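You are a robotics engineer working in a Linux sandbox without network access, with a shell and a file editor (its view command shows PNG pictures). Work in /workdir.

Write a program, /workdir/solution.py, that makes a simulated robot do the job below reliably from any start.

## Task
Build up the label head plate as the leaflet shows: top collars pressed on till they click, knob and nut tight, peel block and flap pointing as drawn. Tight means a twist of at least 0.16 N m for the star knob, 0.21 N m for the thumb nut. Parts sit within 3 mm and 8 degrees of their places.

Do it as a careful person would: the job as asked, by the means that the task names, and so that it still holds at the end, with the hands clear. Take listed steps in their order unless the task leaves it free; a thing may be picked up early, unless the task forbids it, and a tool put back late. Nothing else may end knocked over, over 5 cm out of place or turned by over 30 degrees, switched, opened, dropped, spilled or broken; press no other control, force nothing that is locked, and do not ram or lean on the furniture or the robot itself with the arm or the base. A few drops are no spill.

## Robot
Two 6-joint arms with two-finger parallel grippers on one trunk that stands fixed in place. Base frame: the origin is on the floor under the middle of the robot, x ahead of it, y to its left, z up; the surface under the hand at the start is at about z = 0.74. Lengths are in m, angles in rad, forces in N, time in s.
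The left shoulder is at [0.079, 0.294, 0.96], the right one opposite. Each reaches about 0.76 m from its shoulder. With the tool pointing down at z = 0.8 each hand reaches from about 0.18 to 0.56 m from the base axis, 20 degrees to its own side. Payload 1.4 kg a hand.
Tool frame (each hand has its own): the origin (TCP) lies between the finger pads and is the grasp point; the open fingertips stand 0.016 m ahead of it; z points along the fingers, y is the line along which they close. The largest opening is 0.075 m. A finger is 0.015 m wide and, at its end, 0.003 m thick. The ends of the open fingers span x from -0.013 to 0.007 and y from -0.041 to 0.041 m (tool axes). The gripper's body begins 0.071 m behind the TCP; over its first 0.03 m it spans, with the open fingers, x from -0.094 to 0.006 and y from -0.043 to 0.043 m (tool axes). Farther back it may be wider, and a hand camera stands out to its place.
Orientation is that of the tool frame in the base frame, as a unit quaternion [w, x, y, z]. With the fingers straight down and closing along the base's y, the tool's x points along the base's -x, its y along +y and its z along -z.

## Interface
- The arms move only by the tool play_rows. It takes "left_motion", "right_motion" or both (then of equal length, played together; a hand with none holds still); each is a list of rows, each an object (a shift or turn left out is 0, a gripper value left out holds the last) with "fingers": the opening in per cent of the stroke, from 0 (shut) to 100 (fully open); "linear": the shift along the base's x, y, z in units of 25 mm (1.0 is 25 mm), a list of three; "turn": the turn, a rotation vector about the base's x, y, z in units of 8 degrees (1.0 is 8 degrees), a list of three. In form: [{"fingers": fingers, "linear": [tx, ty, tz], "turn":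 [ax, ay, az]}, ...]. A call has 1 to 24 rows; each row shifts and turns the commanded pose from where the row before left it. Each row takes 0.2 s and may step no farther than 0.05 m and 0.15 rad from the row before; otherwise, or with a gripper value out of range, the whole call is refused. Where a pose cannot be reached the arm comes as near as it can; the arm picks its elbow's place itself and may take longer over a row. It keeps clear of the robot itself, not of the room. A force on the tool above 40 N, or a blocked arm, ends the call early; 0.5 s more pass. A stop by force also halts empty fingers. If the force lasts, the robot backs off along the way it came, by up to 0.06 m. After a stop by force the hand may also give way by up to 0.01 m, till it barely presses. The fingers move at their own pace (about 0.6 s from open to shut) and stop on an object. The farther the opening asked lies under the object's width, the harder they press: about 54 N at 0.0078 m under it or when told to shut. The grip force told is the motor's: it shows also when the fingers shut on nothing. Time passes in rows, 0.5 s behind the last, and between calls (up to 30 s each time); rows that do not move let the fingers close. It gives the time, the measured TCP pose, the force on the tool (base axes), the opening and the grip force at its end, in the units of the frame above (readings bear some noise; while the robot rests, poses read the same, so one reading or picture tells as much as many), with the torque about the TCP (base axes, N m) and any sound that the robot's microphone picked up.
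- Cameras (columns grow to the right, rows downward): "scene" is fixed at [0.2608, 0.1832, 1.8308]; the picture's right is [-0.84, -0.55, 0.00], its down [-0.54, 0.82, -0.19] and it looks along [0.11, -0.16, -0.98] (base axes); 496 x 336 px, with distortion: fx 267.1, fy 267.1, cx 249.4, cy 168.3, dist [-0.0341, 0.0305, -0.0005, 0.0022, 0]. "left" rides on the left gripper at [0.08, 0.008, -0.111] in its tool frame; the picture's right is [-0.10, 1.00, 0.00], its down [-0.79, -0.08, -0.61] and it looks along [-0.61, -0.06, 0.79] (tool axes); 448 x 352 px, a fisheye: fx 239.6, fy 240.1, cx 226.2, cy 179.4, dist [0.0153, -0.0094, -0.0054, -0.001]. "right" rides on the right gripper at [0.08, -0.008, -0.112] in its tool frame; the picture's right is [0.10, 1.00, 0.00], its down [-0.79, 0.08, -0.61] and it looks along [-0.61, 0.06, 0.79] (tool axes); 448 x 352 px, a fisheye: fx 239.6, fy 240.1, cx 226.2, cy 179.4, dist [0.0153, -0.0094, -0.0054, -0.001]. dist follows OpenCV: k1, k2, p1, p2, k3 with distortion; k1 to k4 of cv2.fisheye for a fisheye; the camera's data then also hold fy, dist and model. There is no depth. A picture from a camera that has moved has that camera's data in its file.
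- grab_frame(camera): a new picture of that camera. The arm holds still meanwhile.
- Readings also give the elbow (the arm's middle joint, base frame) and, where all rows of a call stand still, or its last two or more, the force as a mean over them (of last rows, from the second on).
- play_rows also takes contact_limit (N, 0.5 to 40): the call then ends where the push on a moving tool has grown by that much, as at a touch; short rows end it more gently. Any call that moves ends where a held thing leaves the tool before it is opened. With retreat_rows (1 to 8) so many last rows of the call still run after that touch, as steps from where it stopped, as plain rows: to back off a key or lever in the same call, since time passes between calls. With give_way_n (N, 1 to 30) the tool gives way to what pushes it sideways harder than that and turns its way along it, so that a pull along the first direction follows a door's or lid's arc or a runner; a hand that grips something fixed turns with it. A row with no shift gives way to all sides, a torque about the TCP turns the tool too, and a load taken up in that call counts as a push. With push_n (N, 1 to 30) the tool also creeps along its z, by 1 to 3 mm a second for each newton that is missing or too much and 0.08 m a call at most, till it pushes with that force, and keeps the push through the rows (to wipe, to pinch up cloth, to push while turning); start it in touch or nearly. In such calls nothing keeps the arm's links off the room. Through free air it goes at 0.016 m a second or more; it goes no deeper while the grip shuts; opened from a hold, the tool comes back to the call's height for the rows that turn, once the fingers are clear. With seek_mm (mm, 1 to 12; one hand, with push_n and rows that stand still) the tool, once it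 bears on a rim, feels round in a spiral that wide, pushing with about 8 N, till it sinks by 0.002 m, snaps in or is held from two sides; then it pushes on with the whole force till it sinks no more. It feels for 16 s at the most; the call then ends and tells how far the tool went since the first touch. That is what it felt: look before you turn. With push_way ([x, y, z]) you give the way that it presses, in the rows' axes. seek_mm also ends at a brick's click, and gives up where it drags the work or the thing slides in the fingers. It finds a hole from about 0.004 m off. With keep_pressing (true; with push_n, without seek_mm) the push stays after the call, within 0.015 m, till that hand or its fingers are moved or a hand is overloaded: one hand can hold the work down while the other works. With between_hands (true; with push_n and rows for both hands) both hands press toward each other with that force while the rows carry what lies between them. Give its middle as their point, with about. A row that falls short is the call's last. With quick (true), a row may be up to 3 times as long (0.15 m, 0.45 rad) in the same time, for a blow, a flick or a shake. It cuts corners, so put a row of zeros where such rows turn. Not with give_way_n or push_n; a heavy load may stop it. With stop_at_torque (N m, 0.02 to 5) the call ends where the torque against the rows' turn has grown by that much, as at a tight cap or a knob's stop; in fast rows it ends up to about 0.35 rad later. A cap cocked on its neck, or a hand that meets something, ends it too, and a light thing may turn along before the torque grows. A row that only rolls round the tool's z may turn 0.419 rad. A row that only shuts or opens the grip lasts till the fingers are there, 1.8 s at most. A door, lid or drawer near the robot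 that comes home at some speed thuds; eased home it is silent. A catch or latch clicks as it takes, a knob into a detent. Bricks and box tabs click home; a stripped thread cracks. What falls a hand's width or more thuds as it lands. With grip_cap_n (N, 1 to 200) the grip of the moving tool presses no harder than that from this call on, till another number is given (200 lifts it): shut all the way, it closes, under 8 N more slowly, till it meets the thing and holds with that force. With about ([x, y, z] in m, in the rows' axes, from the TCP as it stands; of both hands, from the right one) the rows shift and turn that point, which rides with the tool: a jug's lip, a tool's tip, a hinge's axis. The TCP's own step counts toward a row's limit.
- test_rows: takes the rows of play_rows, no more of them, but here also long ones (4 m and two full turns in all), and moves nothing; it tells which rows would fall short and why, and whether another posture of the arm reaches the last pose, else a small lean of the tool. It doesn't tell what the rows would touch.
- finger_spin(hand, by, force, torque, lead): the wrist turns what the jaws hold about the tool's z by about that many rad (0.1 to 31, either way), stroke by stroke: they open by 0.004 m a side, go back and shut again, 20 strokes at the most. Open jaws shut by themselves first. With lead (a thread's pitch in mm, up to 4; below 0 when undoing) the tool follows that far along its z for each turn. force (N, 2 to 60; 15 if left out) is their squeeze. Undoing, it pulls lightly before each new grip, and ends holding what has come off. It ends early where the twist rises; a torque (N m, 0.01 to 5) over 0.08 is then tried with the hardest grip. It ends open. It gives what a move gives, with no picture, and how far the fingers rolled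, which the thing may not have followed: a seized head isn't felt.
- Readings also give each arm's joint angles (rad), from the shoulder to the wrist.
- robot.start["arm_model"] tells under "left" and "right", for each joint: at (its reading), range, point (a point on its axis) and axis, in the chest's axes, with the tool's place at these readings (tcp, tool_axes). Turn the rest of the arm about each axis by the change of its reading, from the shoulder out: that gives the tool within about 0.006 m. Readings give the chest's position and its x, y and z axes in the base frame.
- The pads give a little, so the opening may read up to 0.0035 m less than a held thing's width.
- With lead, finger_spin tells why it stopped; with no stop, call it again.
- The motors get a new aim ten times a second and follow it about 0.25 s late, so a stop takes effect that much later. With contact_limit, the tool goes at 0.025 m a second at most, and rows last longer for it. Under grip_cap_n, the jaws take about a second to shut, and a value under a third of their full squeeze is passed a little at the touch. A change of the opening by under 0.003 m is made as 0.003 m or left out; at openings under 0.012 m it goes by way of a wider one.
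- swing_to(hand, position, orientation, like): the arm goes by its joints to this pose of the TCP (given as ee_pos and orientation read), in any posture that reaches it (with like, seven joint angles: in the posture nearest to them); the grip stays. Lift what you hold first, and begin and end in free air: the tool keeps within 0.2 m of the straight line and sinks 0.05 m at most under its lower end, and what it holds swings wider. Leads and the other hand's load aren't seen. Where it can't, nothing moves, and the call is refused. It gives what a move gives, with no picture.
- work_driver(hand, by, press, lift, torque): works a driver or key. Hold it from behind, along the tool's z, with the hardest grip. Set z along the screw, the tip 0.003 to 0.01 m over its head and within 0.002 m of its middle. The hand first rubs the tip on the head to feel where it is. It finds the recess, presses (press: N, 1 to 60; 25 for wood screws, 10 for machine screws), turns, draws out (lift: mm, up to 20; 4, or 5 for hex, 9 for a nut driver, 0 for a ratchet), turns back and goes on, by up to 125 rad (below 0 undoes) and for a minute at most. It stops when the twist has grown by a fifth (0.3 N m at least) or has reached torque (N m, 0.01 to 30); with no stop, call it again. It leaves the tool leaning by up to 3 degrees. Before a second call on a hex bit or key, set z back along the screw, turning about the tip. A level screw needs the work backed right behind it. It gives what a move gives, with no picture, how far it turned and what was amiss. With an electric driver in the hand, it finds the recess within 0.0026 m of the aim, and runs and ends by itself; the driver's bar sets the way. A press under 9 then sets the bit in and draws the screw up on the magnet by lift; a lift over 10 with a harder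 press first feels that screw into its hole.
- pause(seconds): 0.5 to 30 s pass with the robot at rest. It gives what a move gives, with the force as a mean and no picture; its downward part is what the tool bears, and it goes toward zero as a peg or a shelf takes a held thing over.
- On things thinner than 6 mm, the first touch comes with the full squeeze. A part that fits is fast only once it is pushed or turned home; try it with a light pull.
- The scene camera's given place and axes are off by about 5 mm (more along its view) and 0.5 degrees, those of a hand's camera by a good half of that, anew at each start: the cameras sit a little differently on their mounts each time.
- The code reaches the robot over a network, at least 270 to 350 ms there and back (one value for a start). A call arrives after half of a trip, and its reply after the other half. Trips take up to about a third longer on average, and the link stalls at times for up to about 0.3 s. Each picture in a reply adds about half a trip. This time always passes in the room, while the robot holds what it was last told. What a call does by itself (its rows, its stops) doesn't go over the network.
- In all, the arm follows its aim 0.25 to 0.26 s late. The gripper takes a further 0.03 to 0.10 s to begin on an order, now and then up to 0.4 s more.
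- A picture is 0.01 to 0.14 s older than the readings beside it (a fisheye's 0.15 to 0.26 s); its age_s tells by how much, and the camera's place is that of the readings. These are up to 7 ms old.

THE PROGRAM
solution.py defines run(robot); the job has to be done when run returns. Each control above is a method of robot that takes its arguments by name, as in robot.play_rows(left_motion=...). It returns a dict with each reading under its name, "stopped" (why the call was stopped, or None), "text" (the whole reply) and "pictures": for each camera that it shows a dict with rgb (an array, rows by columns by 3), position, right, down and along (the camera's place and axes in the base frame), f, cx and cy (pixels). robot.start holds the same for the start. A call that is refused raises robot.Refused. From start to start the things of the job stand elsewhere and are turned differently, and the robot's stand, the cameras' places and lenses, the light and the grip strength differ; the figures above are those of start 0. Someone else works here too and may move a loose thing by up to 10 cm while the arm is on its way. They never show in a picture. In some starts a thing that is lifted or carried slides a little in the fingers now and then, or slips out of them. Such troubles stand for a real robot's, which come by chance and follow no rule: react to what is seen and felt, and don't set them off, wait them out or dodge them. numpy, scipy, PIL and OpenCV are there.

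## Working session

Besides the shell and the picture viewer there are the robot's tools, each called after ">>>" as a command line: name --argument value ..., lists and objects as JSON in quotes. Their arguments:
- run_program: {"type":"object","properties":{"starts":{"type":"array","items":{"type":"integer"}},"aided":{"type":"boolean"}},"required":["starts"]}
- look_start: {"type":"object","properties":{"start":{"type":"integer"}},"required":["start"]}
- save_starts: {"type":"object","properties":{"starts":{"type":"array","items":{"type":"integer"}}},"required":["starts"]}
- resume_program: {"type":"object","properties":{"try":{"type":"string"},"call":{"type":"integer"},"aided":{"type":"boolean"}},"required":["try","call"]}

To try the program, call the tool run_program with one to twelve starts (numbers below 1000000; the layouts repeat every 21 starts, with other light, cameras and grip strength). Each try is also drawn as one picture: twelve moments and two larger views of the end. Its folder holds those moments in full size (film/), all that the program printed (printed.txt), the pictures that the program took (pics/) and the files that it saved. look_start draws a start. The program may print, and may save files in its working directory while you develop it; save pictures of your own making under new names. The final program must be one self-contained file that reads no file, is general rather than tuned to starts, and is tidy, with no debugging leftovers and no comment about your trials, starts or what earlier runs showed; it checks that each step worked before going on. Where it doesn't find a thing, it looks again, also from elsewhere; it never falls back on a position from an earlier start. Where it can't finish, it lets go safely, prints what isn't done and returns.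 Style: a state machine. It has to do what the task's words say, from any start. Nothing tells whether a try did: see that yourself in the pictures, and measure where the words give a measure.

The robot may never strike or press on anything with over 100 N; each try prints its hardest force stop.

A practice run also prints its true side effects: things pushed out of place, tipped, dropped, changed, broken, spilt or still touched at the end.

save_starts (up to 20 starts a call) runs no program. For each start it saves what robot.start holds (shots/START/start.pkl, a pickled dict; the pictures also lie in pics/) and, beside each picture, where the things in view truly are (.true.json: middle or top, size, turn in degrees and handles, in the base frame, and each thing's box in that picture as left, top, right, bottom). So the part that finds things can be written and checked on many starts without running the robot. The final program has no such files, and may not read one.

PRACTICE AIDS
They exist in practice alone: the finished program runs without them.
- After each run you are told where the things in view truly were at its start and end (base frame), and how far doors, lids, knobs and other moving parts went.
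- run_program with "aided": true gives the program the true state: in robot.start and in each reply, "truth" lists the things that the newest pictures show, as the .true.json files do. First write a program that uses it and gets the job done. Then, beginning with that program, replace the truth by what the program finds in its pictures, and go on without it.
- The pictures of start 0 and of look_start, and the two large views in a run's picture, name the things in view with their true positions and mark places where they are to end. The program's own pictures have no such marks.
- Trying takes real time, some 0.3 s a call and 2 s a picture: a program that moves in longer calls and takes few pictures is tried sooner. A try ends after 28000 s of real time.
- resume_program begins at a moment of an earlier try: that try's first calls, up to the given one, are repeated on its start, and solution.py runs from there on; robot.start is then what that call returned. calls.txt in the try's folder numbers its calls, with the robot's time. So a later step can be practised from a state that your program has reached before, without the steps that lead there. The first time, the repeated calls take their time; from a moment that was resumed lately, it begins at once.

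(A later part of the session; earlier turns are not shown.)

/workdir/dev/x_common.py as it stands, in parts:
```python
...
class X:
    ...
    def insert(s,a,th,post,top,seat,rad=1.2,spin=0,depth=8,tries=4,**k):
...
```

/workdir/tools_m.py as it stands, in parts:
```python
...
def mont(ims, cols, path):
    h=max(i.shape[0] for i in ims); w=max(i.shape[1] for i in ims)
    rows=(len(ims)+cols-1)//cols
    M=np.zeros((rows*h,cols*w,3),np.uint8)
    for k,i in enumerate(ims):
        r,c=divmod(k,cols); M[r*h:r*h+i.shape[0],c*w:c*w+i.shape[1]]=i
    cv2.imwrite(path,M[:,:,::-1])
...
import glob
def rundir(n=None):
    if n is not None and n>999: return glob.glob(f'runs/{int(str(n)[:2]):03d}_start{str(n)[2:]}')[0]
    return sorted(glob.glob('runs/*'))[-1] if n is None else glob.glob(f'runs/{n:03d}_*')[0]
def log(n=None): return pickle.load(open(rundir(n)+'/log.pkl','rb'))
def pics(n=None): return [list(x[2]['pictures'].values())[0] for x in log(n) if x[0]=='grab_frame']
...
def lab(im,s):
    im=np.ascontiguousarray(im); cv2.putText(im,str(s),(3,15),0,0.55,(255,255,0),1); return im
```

>>> run_program --starts '[105,106,107,108,109,110,111,112,113,114,115,116]' --aided true

```text
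start 105: the program ran to its end; ended at 72 s after 35 calls; force stops 0; side effects: none; picture: runs/023_start105/film.png
truly, at the start (base frame, m): label head plate middle [0.523, 0.032, 0.774], turned -94.0 degrees; flat collar middle [0.472, 0.449, 0.75], turned -114.0 degrees; guide roller middle [0.534, 0.421, 0.757], turned -114.0 degrees; flat collar middle [0.445, 0.388, 0.75], turned -114.0 degrees; guide roller middle [0.507, 0.36, 0.757], turned -114.0 degrees; flat collar middle [0.418, 0.328, 0.75], turned -114.0 degrees; guide roller middle [0.48, 0.3, 0.757], turned -114.0 degrees; drive roller middle [0.523, -0.222, 0.761], turned -99.0 degrees; clamp disc middle [0.513, -0.287, 0.748], turned -99.0 degrees; peel block middle [0.585, -0.268, 0.753], turned -99.0 degrees; wipe-down flap middle [0.651, -0.269, 0.757], turned -99.0 degrees; clip-on collar middle [0.596, 0.392, 0.753], turned -24.0 degrees; clip-on collar middle [0.569, 0.332, 0.753], turned -24.0 degrees; clip-on collar middle [0.542, 0.272, 0.753], turned -24.0 degrees; star knob middle [0.503, -0.348, 0.753], turned -9.0 degrees; thumb nut middle [0.632, -0.373, 0.752], turned -9.0 degrees
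truly, at the end (base frame, m): label head plate middle [0.523, 0.032, 0.774], turned -94.0 degrees; flat collar middle [0.472, 0.449, 0.75], turned -114.0 degrees; guide roller middle [0.534, 0.421, 0.757], turned -114.0 degrees; flat collar middle [0.445, 0.388, 0.75], turned -114.0 degrees; guide roller middle [0.507, 0.36, 0.757], turned -114.0 degrees; flat collar middle [0.418, 0.328, 0.75], turned -114.0 degrees; guide roller middle [0.48, 0.3, 0.757], turned -114.0 degrees; drive roller middle [0.523, -0.222, 0.761], turned -99.0 degrees; clamp disc middle [0.513, -0.287, 0.748], turned -99.0 degrees; peel block middle [0.585, -0.268, 0.753], turned -99.0 degrees; wipe-down flap middle [0.651, -0.269, 0.757], turned -99.0 degrees; clip-on collar middle [0.596, 0.392, 0.753], turned -24.0 degrees; clip-on collar middle [0.569, 0.332, 0.753], turned -24.0 degrees; clip-on collar middle [0.542, 0.272, 0.753], turned -24.0 degrees; star knob middle [0.503, -0.348, 0.753], turned -9.0 degrees; thumb nut middle [0.632, -0.373, 0.752], turned -9.0 degrees

start 106: the program ran to its end; ended at 75 s after 36 calls; force stops 0; side effects: none; picture: runs/023_start106/film.png
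truly, at the start (base frame, m): label head plate middle [0.549, 0.026, 0.774], turned -98.0 degrees; flat collar middle [0.393, 0.42, 0.75], turned -102.0 degrees; guide roller middle [0.46, 0.406, 0.757], turned -102.0 degrees; flat collar middle [0.38, 0.356, 0.75], turned -102.0 degrees; guide roller middle [0.446, 0.342, 0.757], turned -102.0 degrees; flat collar middle [0.366, 0.291, 0.75], turned -102.0 degrees; guide roller middle [0.432, 0.277, 0.757], turned -102.0 degrees; drive roller middle [0.43, -0.219, 0.761], turned -101.0 degrees; clamp disc middle [0.417, -0.283, 0.748], turned -101.0 degrees; peel block middle [0.49, -0.266, 0.753], turned -101.0 degrees; wipe-down flap middle [0.556, -0.27, 0.757], turned -101.0 degrees; clip-on collar middle [0.526, 0.392, 0.753], turned -12.0 degrees; clip-on collar middle [0.513, 0.327, 0.753], turned -12.0 degrees; clip-on collar middle [0.499, 0.263, 0.753], turned -12.0 degrees; star knob middle [0.405, -0.344, 0.753], turned -11.0 degrees; thumb nut middle [0.534, -0.373, 0.752], turned -11.0 degrees
truly, at the end (base frame, m): label head plate middle [0.549, 0.026, 0.774], turned -98.0 degrees; flat collar middle [0.393, 0.42, 0.75], turned -102.0 degrees; guide roller middle [0.46, 0.406, 0.757], turned -102.0 degrees; flat collar middle [0.38, 0.356, 0.75], turned -102.0 degrees; guide roller middle [0.446, 0.342, 0.757], turned -102.0 degrees; flat collar middle [0.366, 0.291, 0.75], turned -102.0 degrees; guide roller middle [0.432, 0.277, 0.757], turned -102.0 degrees; drive roller middle [0.43, -0.219, 0.761], turned -101.0 degrees; clamp disc middle [0.417, -0.283, 0.748], turned -101.0 degrees; peel block middle [0.49, -0.266, 0.753], turned -101.0 degrees; wipe-down flap middle [0.556, -0.27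, 0.757], turned -101.0 degrees; clip-on collar middle [0.526, 0.392, 0.753], turned -12.0 degrees; clip-on collar middle [0.513, 0.327, 0.753], turned -12.0 degrees; clip-on collar middle [0.499, 0.263, 0.753], turned -12.0 degrees; star knob middle [0.405, -0.344, 0.753], turned -11.0 degrees; thumb nut middle [0.534, -0.373, 0.752], turned -11.0 degrees

start 107: the program ran to its end; ended at 73 s after 35 calls; force stops 0; side effects: none; picture: runs/023_start107/film.png
truly, at the start (base frame, m): label head plate middle [0.424, -0.135, 0.774], turned -139.0 degrees; flat collar middle [0.456, 0.263, 0.75], turned -107.0 degrees; guide roller middle [0.522, 0.243, 0.757], turned -107.0 degrees; flat collar middle [0.438, 0.199, 0.75], turned -107.0 degrees; guide roller middle [0.503, 0.18, 0.757], turned -107.0 degrees; flat collar middle [0.419, 0.136, 0.75], turned -107.0 degrees; guide roller middle [0.484, 0.117, 0.757], turned -107.0 degrees; drive roller middle [0.453, -0.375, 0.761], turned -114.0 degrees; clamp disc middle [0.427, -0.436, 0.748], turned -114.0 degrees; peel block middle [0.501, -0.435, 0.753], turned -114.0 degrees; wipe-down flap middle [0.565, -0.453, 0.757], turned -114.0 degrees; clip-on collar middle [0.587, 0.224, 0.753], turned -17.0 degrees; clip-on collar middle [0.568, 0.161, 0.753], turned -17.0 degrees; clip-on collar middle [0.549, 0.097, 0.753], turned -17.0 degrees; star knob middle [0.402, -0.492, 0.753], turned -24.0 degrees; thumb nut middle [0.521, -0.549, 0.752], turned -24.0 degrees
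truly, at the end (base frame, m): label head plate middle [0.424, -0.135, 0.774], turned -139.0 degrees; flat collar middle [0.456, 0.263, 0.75], turned -107.0 degrees; guide roller middle [0.522, 0.243, 0.757], turned -107.0 degrees; flat collar middle [0.438, 0.199, 0.75], turned -107.0 degrees; guide roller middle [0.503, 0.18, 0.757], turned -107.0 degrees; flat collar middle [0.419, 0.136, 0.75], turned -107.0 degrees; guide roller middle [0.484, 0.117, 0.757], turned -107.0 degrees; drive roller middle [0.453, -0.375, 0.761], turned -114.0 degrees; clamp disc middle [0.427, -0.436, 0.748], turned -114.0 degrees; peel block middle [0.501, -0.435, 0.753], turned -114.0 degrees; wipe-down flap middle [0.565, -0.453, 0.757], turned -114.0 degrees; clip-on collar middle [0.587, 0.224, 0.753], turned -17.0 degrees; clip-on collar middle [0.568, 0.161, 0.753], turned -17.0 degrees; clip-on collar middle [0.549, 0.097, 0.753], turned -17.0 degrees; star knob middle [0.402, -0.492, 0.753], turned -24.0 degrees; thumb nut middle [0.521, -0.549, 0.752], turned -24.0 degrees

start 108: the program ran to its end; ended at 74 s after 37 calls; force stops 0; side effects: none; picture: runs/023_start108/film.png
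truly, at the start (base frame, m): label head plate middle [0.388, -0.161, 0.774], turned -6.0 degrees; flat collar middle [0.457, 0.153, 0.75], turned -80.0 degrees; guide roller middle [0.524, 0.165, 0.757], turned -80.0 degrees; flat collar middle [0.468, 0.088, 0.75], turned -80.0 degrees; guide roller middle [0.535, 0.1, 0.757], turned -80.0 degrees; flat collar middle [0.479, 0.023, 0.75], turned -80.0 degrees; guide roller middle [0.546, 0.035, 0.757], turned -80.0 degrees; drive roller middle [0.309, -0.345, 0.761], turned -90.0 degrees; clamp disc middle [0.308, -0.411, 0.748], turned -90.0 degrees; peel block middle [0.377, -0.381, 0.753], turned -90.0 degrees; wipe-down flap middle [0.443, -0.373, 0.757], turned -90.0 degrees; clip-on collar middle [0.591, 0.176, 0.753], turned 10.0 degrees; clip-on collar middle [0.602, 0.111, 0.753], turned 10.0 degrees; clip-on collar middle [0.613, 0.046, 0.753], turned 10.0 degrees; star knob middle [0.308, -0.473, 0.753], turned 0.0 degrees; thumb nut middle [0.44, -0.478, 0.752], turned 0.0 degrees
truly, at the end (base frame, m): label head plate middle [0.388, -0.161, 0.774], turned -6.0 degrees; flat collar middle [0.457, 0.153, 0.75], turned -80.0 degrees; guide roller middle [0.524, 0.165, 0.757], turned -80.0 degrees; flat collar middle [0.468, 0.088, 0.75], turned -80.0 degrees; guide roller middle [0.535, 0.1, 0.757], turned -80.0 degrees; flat collar middle [0.479, 0.023, 0.75], turned -80.0 degrees; guide roller middle [0.546, 0.035, 0.757], turned -80.0 degrees; drive roller middle [0.309, -0.345, 0.761], turned -90.0 degrees; clamp disc middle [0.308, -0.411, 0.748], turned -90.0 degrees; peel block middle [0.377, -0.381, 0.753], turned -90.0 degrees; wipe-down flap middle [0.443, -0.373, 0.757], turned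 -90.0 degrees; clip-on collar middle [0.591, 0.176, 0.753], turned 10.0 degrees; clip-on collar middle [0.602, 0.111, 0.753], turned 10.0 degrees; clip-on collar middle [0.613, 0.046, 0.753], turned 10.0 degrees; star knob middle [0.308, -0.473, 0.753], turned 0.0 degrees; thumb nut middle [0.44, -0.478, 0.752], turned 0.0 degrees

start 109: the program ran to its end; ended at 76 s after 38 calls; force stops 0; side effects: none; picture: runs/023_start109/film.png
truly, at the start (base frame, m): label head plate middle [0.386, -0.171, 0.774], turned -169.0 degrees; flat collar middle [0.386, 0.15, 0.75], turned -95.0 degrees; guide roller middle [0.454, 0.144, 0.757], turned -95.0 degrees; flat collar middle [0.38, 0.084, 0.75], turned -95.0 degrees; guide roller middle [0.448, 0.078, 0.757], turned -95.0 degrees; flat collar middle [0.374, 0.018, 0.75], turned -95.0 degrees; guide roller middle [0.442, 0.012, 0.757], turned -95.0 degrees; drive roller middle [0.378, -0.38, 0.761], turned -79.0 degrees; clamp disc middle [0.39, -0.445, 0.748], turned -79.0 degrees; peel block middle [0.451, -0.402, 0.753], turned -79.0 degrees; wipe-down flap middle [0.514, -0.38, 0.757], turned -79.0 degrees; clip-on collar middle [0.522, 0.138, 0.753], turned -5.0 degrees; clip-on collar middle [0.516, 0.072, 0.753], turned -5.0 degrees; clip-on collar middle [0.51, 0.006, 0.753], turned -5.0 degrees; star knob middle [0.402, -0.506, 0.753], turned 11.0 degrees; thumb nut middle [0.532, -0.484, 0.752], turned 11.0 degrees
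truly, at the end (base frame, m): label head plate middle [0.386, -0.171, 0.774], turned -169.0 degrees; flat collar middle [0.386, 0.15, 0.75], turned -95.0 degrees; guide roller middle [0.454, 0.144, 0.757], turned -95.0 degrees; flat collar middle [0.38, 0.084, 0.75], turned -95.0 degrees; guide roller middle [0.448, 0.078, 0.757], turned -95.0 degrees; flat collar middle [0.374, 0.018, 0.75], turned -95.0 degrees; guide roller middle [0.442, 0.012, 0.757], turned -95.0 degrees; drive roller middle [0.378, -0.38, 0.761], turned -79.0 degrees; clamp disc middle [0.39, -0.445, 0.748], turned -79.0 degrees; peel block middle [0.451, -0.402, 0.753], turned -79.0 degrees; wipe-down flap middle [0.514, -0.38, 0.757], turned -79.0 degrees; clip-on collar middle [0.522, 0.138, 0.753], turned -5.0 degrees; clip-on collar middle [0.516, 0.072, 0.753], turned -5.0 degrees; clip-on collar middle [0.51, 0.006, 0.753], turned -5.0 degrees; star knob middle [0.402, -0.506, 0.753], turned 11.0 degrees; thumb nut middle [0.532, -0.484, 0.752], turned 11.0 degrees

start 110: the program ran to its end; ended at 76 s after 36 calls; force stops 0; side effects: none; picture: runs/023_start110/film.png
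truly, at the start (base frame, m): label head plate middle [0.52, -0.035, 0.774], turned -82.0 degrees; flat collar middle [0.472, 0.381, 0.75], turned -118.0 degrees; guide roller middle [0.532, 0.349, 0.757], turned -118.0 degrees; flat collar middle [0.441, 0.322, 0.75], turned -118.0 degrees; guide roller middle [0.501, 0.291, 0.757], turned -118.0 degrees; flat collar middle [0.41, 0.264, 0.75], turned -118.0 degrees; guide roller middle [0.47, 0.232, 0.757], turned -118.0 degrees; drive roller middle [0.437, -0.291, 0.761], turned -83.0 degrees; clamp disc middle [0.444, -0.357, 0.748], turned -83.0 degrees; peel block middle [0.509, -0.319, 0.753], turned -83.0 degrees; wipe-down flap middle [0.573, -0.302, 0.757], turned -83.0 degrees; clip-on collar middle [0.592, 0.317, 0.753], turned -28.0 degrees; clip-on collar middle [0.561, 0.259, 0.753], turned -28.0 degrees; clip-on collar middle [0.53, 0.2, 0.753], turned -28.0 degrees; star knob middle [0.452, -0.419, 0.753], turned 7.0 degrees; thumb nut middle [0.583, -0.407, 0.752], turned 7.0 degrees
truly, at the end (base frame, m): label head plate middle [0.52, -0.035, 0.774], turned -82.0 degrees; flat collar middle [0.472, 0.381, 0.75], turned -118.0 degrees; guide roller middle [0.532, 0.349, 0.757], turned -118.0 degrees; flat collar middle [0.441, 0.322, 0.75], turned -118.0 degrees; guide roller middle [0.501, 0.291, 0.757], turned -118.0 degrees; flat collar middle [0.41, 0.264, 0.75], turned -118.0 degrees; guide roller middle [0.47, 0.232, 0.757], turned -118.0 degrees; drive roller middle [0.437, -0.291, 0.761], turned -83.0 degrees; clamp disc middle [0.444, -0.357, 0.748], turned -83.0 degrees; peel block middle [0.509, -0.319, 0.753], turned -83.0 degrees; wipe-down flap middle [0.573, -0.302, 0.757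], turned -83.0 degrees; clip-on collar middle [0.592, 0.317, 0.753], turned -28.0 degrees; clip-on collar middle [0.561, 0.259, 0.753], turned -28.0 degrees; clip-on collar middle [0.53, 0.2, 0.753], turned -28.0 degrees; star knob middle [0.452, -0.419, 0.753], turned 7.0 degrees; thumb nut middle [0.583, -0.407, 0.752], turned 7.0 degrees

start 111: the program ran to its end; ended at 73 s after 37 calls; force stops 0; side effects: none; picture: runs/023_start111/film.png
truly, at the start (base frame, m): label head plate middle [0.525, 0.066, 0.774], turned -90.0 degrees; flat collar middle [0.495, 0.459, 0.75], turned -95.0 degrees; guide roller middle [0.563, 0.453, 0.757], turned -95.0 degrees; flat collar middle [0.489, 0.394, 0.75], turned -95.0 degrees; guide roller middle [0.557, 0.387, 0.757], turned -95.0 degrees; flat collar middle [0.483, 0.328, 0.75], turned -95.0 degrees; guide roller middle [0.551, 0.322, 0.757], turned -95.0 degrees; drive roller middle [0.486, -0.227, 0.761], turned -78.0 degrees; clamp disc middle [0.501, -0.291, 0.748], turned -78.0 degrees; peel block middle [0.56, -0.247, 0.753], turned -78.0 degrees; wipe-down flap middle [0.623, -0.224, 0.757], turned -78.0 degrees; clip-on collar middle [0.631, 0.447, 0.753], turned -5.0 degrees; clip-on collar middle [0.625, 0.381, 0.753], turned -5.0 degrees; clip-on collar middle [0.619, 0.316, 0.753], turned -5.0 degrees; star knob middle [0.514, -0.352, 0.753], turned 12.0 degrees; thumb nut middle [0.644, -0.328, 0.752], turned 12.0 degrees
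truly, at the end (base frame, m): label head plate middle [0.525, 0.066, 0.774], turned -90.0 degrees; flat collar middle [0.495, 0.459, 0.75], turned -95.0 degrees; guide roller middle [0.563, 0.453, 0.757], turned -95.0 degrees; flat collar middle [0.489, 0.394, 0.75], turned -95.0 degrees; guide roller middle [0.557, 0.387, 0.757], turned -95.0 degrees; flat collar middle [0.483, 0.328, 0.75], turned -95.0 degrees; guide roller middle [0.551, 0.322, 0.757], turned -95.0 degrees; drive roller middle [0.486, -0.227, 0.761], turned -78.0 degrees; clamp disc middle [0.501, -0.291, 0.748], turned -78.0 degrees; peel block middle [0.56, -0.247, 0.753], turned -78.0 degrees; wipe-down flap middle [0.623, -0.224, 0.757], turned -78.0 degrees; clip-on collar middle [0.631, 0.447, 0.753], turned -5.0 degrees; clip-on collar middle [0.625, 0.381, 0.753], turned -5.0 degrees; clip-on collar middle [0.619, 0.316, 0.753], turned -5.0 degrees; star knob middle [0.514, -0.352, 0.753], turned 12.0 degrees; thumb nut middle [0.644, -0.328, 0.752], turned 12.0 degrees

start 112: the program ran to its end; ended at 74 s after 37 calls; force stops 0; side effects: none; picture: runs/023_start112/film.png
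truly, at the start (base frame, m): label head plate middle [0.354, -0.184, 0.774], turned 156.0 degrees; flat collar middle [0.477, 0.241, 0.75], turned -105.0 degrees; guide roller middle [0.543, 0.224, 0.757], turned -105.0 degrees; flat collar middle [0.46, 0.177, 0.75], turned -105.0 degrees; guide roller middle [0.526, 0.16, 0.757], turned -105.0 degrees; flat collar middle [0.444, 0.113, 0.75], turned -105.0 degrees; guide roller middle [0.509, 0.096, 0.757], turned -105.0 degrees; drive roller middle [0.372, -0.441, 0.761], turned -97.0 degrees; clamp disc middle [0.363, -0.507, 0.748], turned -97.0 degrees; peel block middle [0.435, -0.485, 0.753], turned -97.0 degrees; wipe-down flap middle [0.501, -0.484, 0.757], turned -97.0 degrees; clip-on collar middle [0.608, 0.207, 0.753], turned -15.0 degrees; clip-on collar middle [0.592, 0.143, 0.753], turned -15.0 degrees; clip-on collar middle [0.575, 0.079, 0.753], turned -15.0 degrees; star knob middle [0.356, -0.568, 0.753], turned -7.0 degrees; thumb nut middle [0.486, -0.589, 0.752], turned -7.0 degrees
truly, at the end (base frame, m): label head plate middle [0.354, -0.184, 0.774], turned 156.0 degrees; flat collar middle [0.477, 0.241, 0.75], turned -105.0 degrees; guide roller middle [0.543, 0.224, 0.757], turned -105.0 degrees; flat collar middle [0.46, 0.177, 0.75], turned -105.0 degrees; guide roller middle [0.526, 0.16, 0.757], turned -105.0 degrees; flat collar middle [0.444, 0.113, 0.75], turned -105.0 degrees; guide roller middle [0.509, 0.096, 0.757], turned -105.0 degrees; drive roller middle [0.372, -0.441, 0.761], turned -97.0 degrees; clamp disc middle [0.363, -0.507, 0.748], turned -97.0 degrees; peel block middle [0.435, -0.485, 0.753], turned -97.0 degrees; wipe-down flap middle [0.501, -0.484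, 0.757], turned -97.0 degrees; clip-on collar middle [0.608, 0.207, 0.753], turned -15.0 degrees; clip-on collar middle [0.592, 0.143, 0.753], turned -15.0 degrees; clip-on collar middle [0.575, 0.079, 0.753], turned -15.0 degrees; star knob middle [0.356, -0.568, 0.753], turned -7.0 degrees; thumb nut middle [0.486, -0.589, 0.752], turned -7.0 degrees

start 113: the program ran to its end; ended at 78 s after 38 calls; force stops 0; side effects: none; picture: runs/023_start113/film.png
truly, at the start (base frame, m): label head plate middle [0.547, -0.031, 0.774], turned 86.0 degrees; flat collar middle [0.478, 0.32, 0.75], turned -86.0 degrees; guide roller middle [0.546, 0.324, 0.757], turned -86.0 degrees; flat collar middle [0.482, 0.254, 0.75], turned -86.0 degrees; guide roller middle [0.55, 0.258, 0.757], turned -86.0 degrees; flat collar middle [0.486, 0.188, 0.75], turned -86.0 degrees; guide roller middle [0.554, 0.192, 0.757], turned -86.0 degrees; drive roller middle [0.436, -0.297, 0.761], turned -97.0 degrees; clamp disc middle [0.428, -0.362, 0.748], turned -97.0 degrees; peel block middle [0.499, -0.34, 0.753], turned -97.0 degrees; wipe-down flap middle [0.566, -0.338, 0.757], turned -97.0 degrees; clip-on collar middle [0.614, 0.328, 0.753], turned 4.0 degrees; clip-on collar middle [0.618, 0.262, 0.753], turned 4.0 degrees; clip-on collar middle [0.622, 0.197, 0.753], turned 4.0 degrees; star knob middle [0.421, -0.424, 0.753], turned -7.0 degrees; thumb nut middle [0.552, -0.443, 0.752], turned -7.0 degrees
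truly, at the end (base frame, m): label head plate middle [0.547, -0.031, 0.774], turned 86.0 degrees; flat collar middle [0.478, 0.32, 0.75], turned -86.0 degrees; guide roller middle [0.546, 0.324, 0.757], turned -86.0 degrees; flat collar middle [0.482, 0.254, 0.75], turned -86.0 degrees; guide roller middle [0.55, 0.258, 0.757], turned -86.0 degrees; flat collar middle [0.486, 0.188, 0.75], turned -86.0 degrees; guide roller middle [0.554, 0.192, 0.757], turned -86.0 degrees; drive roller middle [0.436, -0.297, 0.761], turned -97.0 degrees; clamp disc middle [0.428, -0.362, 0.748], turned -97.0 degrees; peel block middle [0.499, -0.34, 0.753], turned -97.0 degrees; wipe-down flap middle [0.566, -0.338, 0.757], turned -97.0 degrees; clip-on collar middle [0.614, 0.328, 0.753], turned 4.0 degrees; clip-on collar middle [0.618, 0.262, 0.753], turned 4.0 degrees; clip-on collar middle [0.622, 0.197, 0.753], turned 4.0 degrees; star knob middle [0.421, -0.424, 0.753], turned -7.0 degrees; thumb nut middle [0.552, -0.443, 0.752], turned -7.0 degrees

start 114: the program ran to its end; ended at 75 s after 37 calls; force stops 0; side effects: none; picture: runs/023_start114/film.png
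truly, at the start (base frame, m): label head plate middle [0.573, 0.031, 0.774], turned -11.0 degrees; flat collar middle [0.502, 0.375, 0.75], turned -101.0 degrees; guide roller middle [0.568, 0.361, 0.757], turned -101.0 degrees; flat collar middle [0.489, 0.31, 0.75], turned -101.0 degrees; guide roller middle [0.555, 0.296, 0.757], turned -101.0 degrees; flat collar middle [0.475, 0.245, 0.75], turned -101.0 degrees; guide roller middle [0.542, 0.232, 0.757], turned -101.0 degrees; drive roller middle [0.44, -0.281, 0.761], turned -57.0 degrees; clamp disc middle [0.476, -0.337, 0.748], turned -57.0 degrees; peel block middle [0.517, -0.275, 0.753], turned -57.0 degrees; wipe-down flap middle [0.568, -0.231, 0.757], turned -57.0 degrees; clip-on collar middle [0.635, 0.348, 0.753], turned -11.0 degrees; clip-on collar middle [0.622, 0.283, 0.753], turned -11.0 degrees; clip-on collar middle [0.609, 0.218, 0.753], turned -11.0 degrees; star knob middle [0.509, -0.389, 0.753], turned 33.0 degrees; thumb nut middle [0.623, -0.321, 0.752], turned 33.0 degrees
truly, at the end (base frame, m): label head plate middle [0.573, 0.031, 0.774], turned -11.0 degrees; flat collar middle [0.502, 0.375, 0.75], turned -101.0 degrees; guide roller middle [0.568, 0.361, 0.757], turned -101.0 degrees; flat collar middle [0.489, 0.31, 0.75], turned -101.0 degrees; guide roller middle [0.555, 0.296, 0.757], turned -101.0 degrees; flat collar middle [0.475, 0.245, 0.75], turned -101.0 degrees; guide roller middle [0.542, 0.232, 0.757], turned -101.0 degrees; drive roller middle [0.44, -0.281, 0.761], turned -57.0 degrees; clamp disc middle [0.476, -0.337, 0.748], turned -57.0 degrees; peel block middle [0.517, -0.275, 0.753], turned -57.0 degrees; wipe-down flap middle [0.568, -0.231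, 0.757], turned -57.0 degrees; clip-on collar middle [0.635, 0.348, 0.753], turned -11.0 degrees; clip-on collar middle [0.622, 0.283, 0.753], turned -11.0 degrees; clip-on collar middle [0.609, 0.218, 0.753], turned -11.0 degrees; star knob middle [0.509, -0.389, 0.753], turned 33.0 degrees; thumb nut middle [0.623, -0.321, 0.752], turned 33.0 degrees

start 115: the program ran to its end; ended at 75 s after 35 calls; force stops 0; side effects: none; picture: runs/023_start115/film.png
truly, at the start (base frame, m): label head plate middle [0.334, -0.187, 0.774], turned -15.0 degrees; flat collar middle [0.408, 0.176, 0.75], turned -76.0 degrees; guide roller middle [0.474, 0.193, 0.757], turned -76.0 degrees; flat collar middle [0.424, 0.112, 0.75], turned -76.0 degrees; guide roller middle [0.49, 0.129, 0.757], turned -76.0 degrees; flat collar middle [0.441, 0.048, 0.75], turned -76.0 degrees; guide roller middle [0.507, 0.065, 0.757], turned -76.0 degrees; drive roller middle [0.356, -0.431, 0.761], turned -101.0 degrees; clamp disc middle [0.343, -0.496, 0.748], turned -101.0 degrees; peel block middle [0.416, -0.479, 0.753], turned -101.0 degrees; wipe-down flap middle [0.482, -0.483, 0.757], turned -101.0 degrees; clip-on collar middle [0.54, 0.21, 0.753], turned 14.0 degrees; clip-on collar middle [0.556, 0.146, 0.753], turned 14.0 degrees; clip-on collar middle [0.573, 0.082, 0.753], turned 14.0 degrees; star knob middle [0.331, -0.556, 0.753], turned -11.0 degrees; thumb nut middle [0.46, -0.586, 0.752], turned -11.0 degrees
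truly, at the end (base frame, m): label head plate middle [0.334, -0.187, 0.774], turned -15.0 degrees; flat collar middle [0.408, 0.176, 0.75], turned -76.0 degrees; guide roller middle [0.474, 0.193, 0.757], turned -76.0 degrees; flat collar middle [0.424, 0.112, 0.75], turned -76.0 degrees; guide roller middle [0.49, 0.129, 0.757], turned -76.0 degrees; flat collar middle [0.441, 0.048, 0.75], turned -76.0 degrees; guide roller middle [0.507, 0.065, 0.757], turned -76.0 degrees; drive roller middle [0.356, -0.431, 0.761], turned -101.0 degrees; clamp disc middle [0.343, -0.496, 0.748], turned -101.0 degrees; peel block middle [0.416, -0.479, 0.753], turned -101.0 degrees; wipe-down flap middle [0.482, -0.483, 0.757], turned -101.0 degrees; clip-on collar middle [0.54, 0.21, 0.753], turned 14.0 degrees; clip-on collar middle [0.556, 0.146, 0.753], turned 14.0 degrees; clip-on collar middle [0.573, 0.082, 0.753], turned 14.0 degrees; star knob middle [0.331, -0.556, 0.753], turned -11.0 degrees; thumb nut middle [0.46, -0.586, 0.752], turned -11.0 degrees

start 116: the program ran to its end; ended at 73 s after 33 calls; force stops 0; side effects: none; picture: runs/023_start116/film.png
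truly, at the start (base frame, m): label head plate middle [0.447, -0.141, 0.774], turned -174.0 degrees; flat collar middle [0.513, 0.254, 0.75], turned -117.0 degrees; guide roller middle [0.574, 0.223, 0.757], turned -117.0 degrees; flat collar middle [0.484, 0.195, 0.75], turned -117.0 degrees; guide roller middle [0.545, 0.164, 0.757], turned -117.0 degrees; flat collar middle [0.454, 0.136, 0.75], turned -117.0 degrees; guide roller middle [0.515, 0.105, 0.757], turned -117.0 degrees; drive roller middle [0.446, -0.405, 0.761], turned -84.0 degrees; clamp disc middle [0.453, -0.471, 0.748], turned -84.0 degrees; peel block middle [0.517, -0.433, 0.753], turned -84.0 degrees; wipe-down flap middle [0.582, -0.416, 0.757], turned -84.0 degrees; clip-on collar middle [0.635, 0.193, 0.753], turned -27.0 degrees; clip-on collar middle [0.605, 0.134, 0.753], turned -27.0 degrees; clip-on collar middle [0.576, 0.075, 0.753], turned -27.0 degrees; star knob middle [0.46, -0.532, 0.753], turned 6.0 degrees; thumb nut middle [0.592, -0.521, 0.752], turned 6.0 degrees
truly, at the end (base frame, m): label head plate middle [0.447, -0.141, 0.774], turned -174.0 degrees; flat collar middle [0.513, 0.254, 0.75], turned -117.0 degrees; guide roller middle [0.574, 0.223, 0.757], turned -117.0 degrees; flat collar middle [0.484, 0.195, 0.75], turned -117.0 degrees; guide roller middle [0.545, 0.164, 0.757], turned -117.0 degrees; flat collar middle [0.454, 0.136, 0.75], turned -117.0 degrees; guide roller middle [0.515, 0.105, 0.757], turned -117.0 degrees; drive roller middle [0.446, -0.405, 0.761], turned -84.0 degrees; clamp disc middle [0.453, -0.471, 0.748], turned -84.0 degrees; peel block middle [0.517, -0.433, 0.753], turned -84.0 degrees; wipe-down flap middle [0.582,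 -0.416, 0.757], turned -84.0 degrees; clip-on collar middle [0.635, 0.193, 0.753], turned -27.0 degrees; clip-on collar middle [0.605, 0.134, 0.753], turned -27.0 degrees; clip-on collar middle [0.576, 0.075, 0.753], turned -27.0 degrees; star knob middle [0.46, -0.532, 0.753], turned 6.0 degrees; thumb nut middle [0.592, -0.521, 0.752], turned 6.0 degrees
```

```bash
cd /workdir
python3 - <<'E'
s=open('tools_m.py').read()
s=s.replace("def rundir(n=None):\n","def rundir(n=None):\n    if isinstance(n,str): return glob.glob('runs/%03d_start%s'%(int(n.split('_')[0]),n.split('_')[1]))[0]\n")
open('tools_m.py','w').write(s)
E
cat runs/023*/printed.txt | head; cat > tmp/m.py <<'E'
import sys; sys.path.insert(0,'.')
import tools_m as M, numpy as np, cv2
ims=[]
for s in range(105,117):
    P=M.pics('23_%d'%s)
    ims+=[M.lab(P[1]['rgb'],s),M.lab(P[-3]['rgb'],s)]
M.mont([cv2.resize(i,None,fx=.75,fy=.75,interpolation=cv2.INTER_AREA)[:200] for i in ims],4,'tmp/a.png')
E
python3 tmp/m.py
```

```text
(no output)
```

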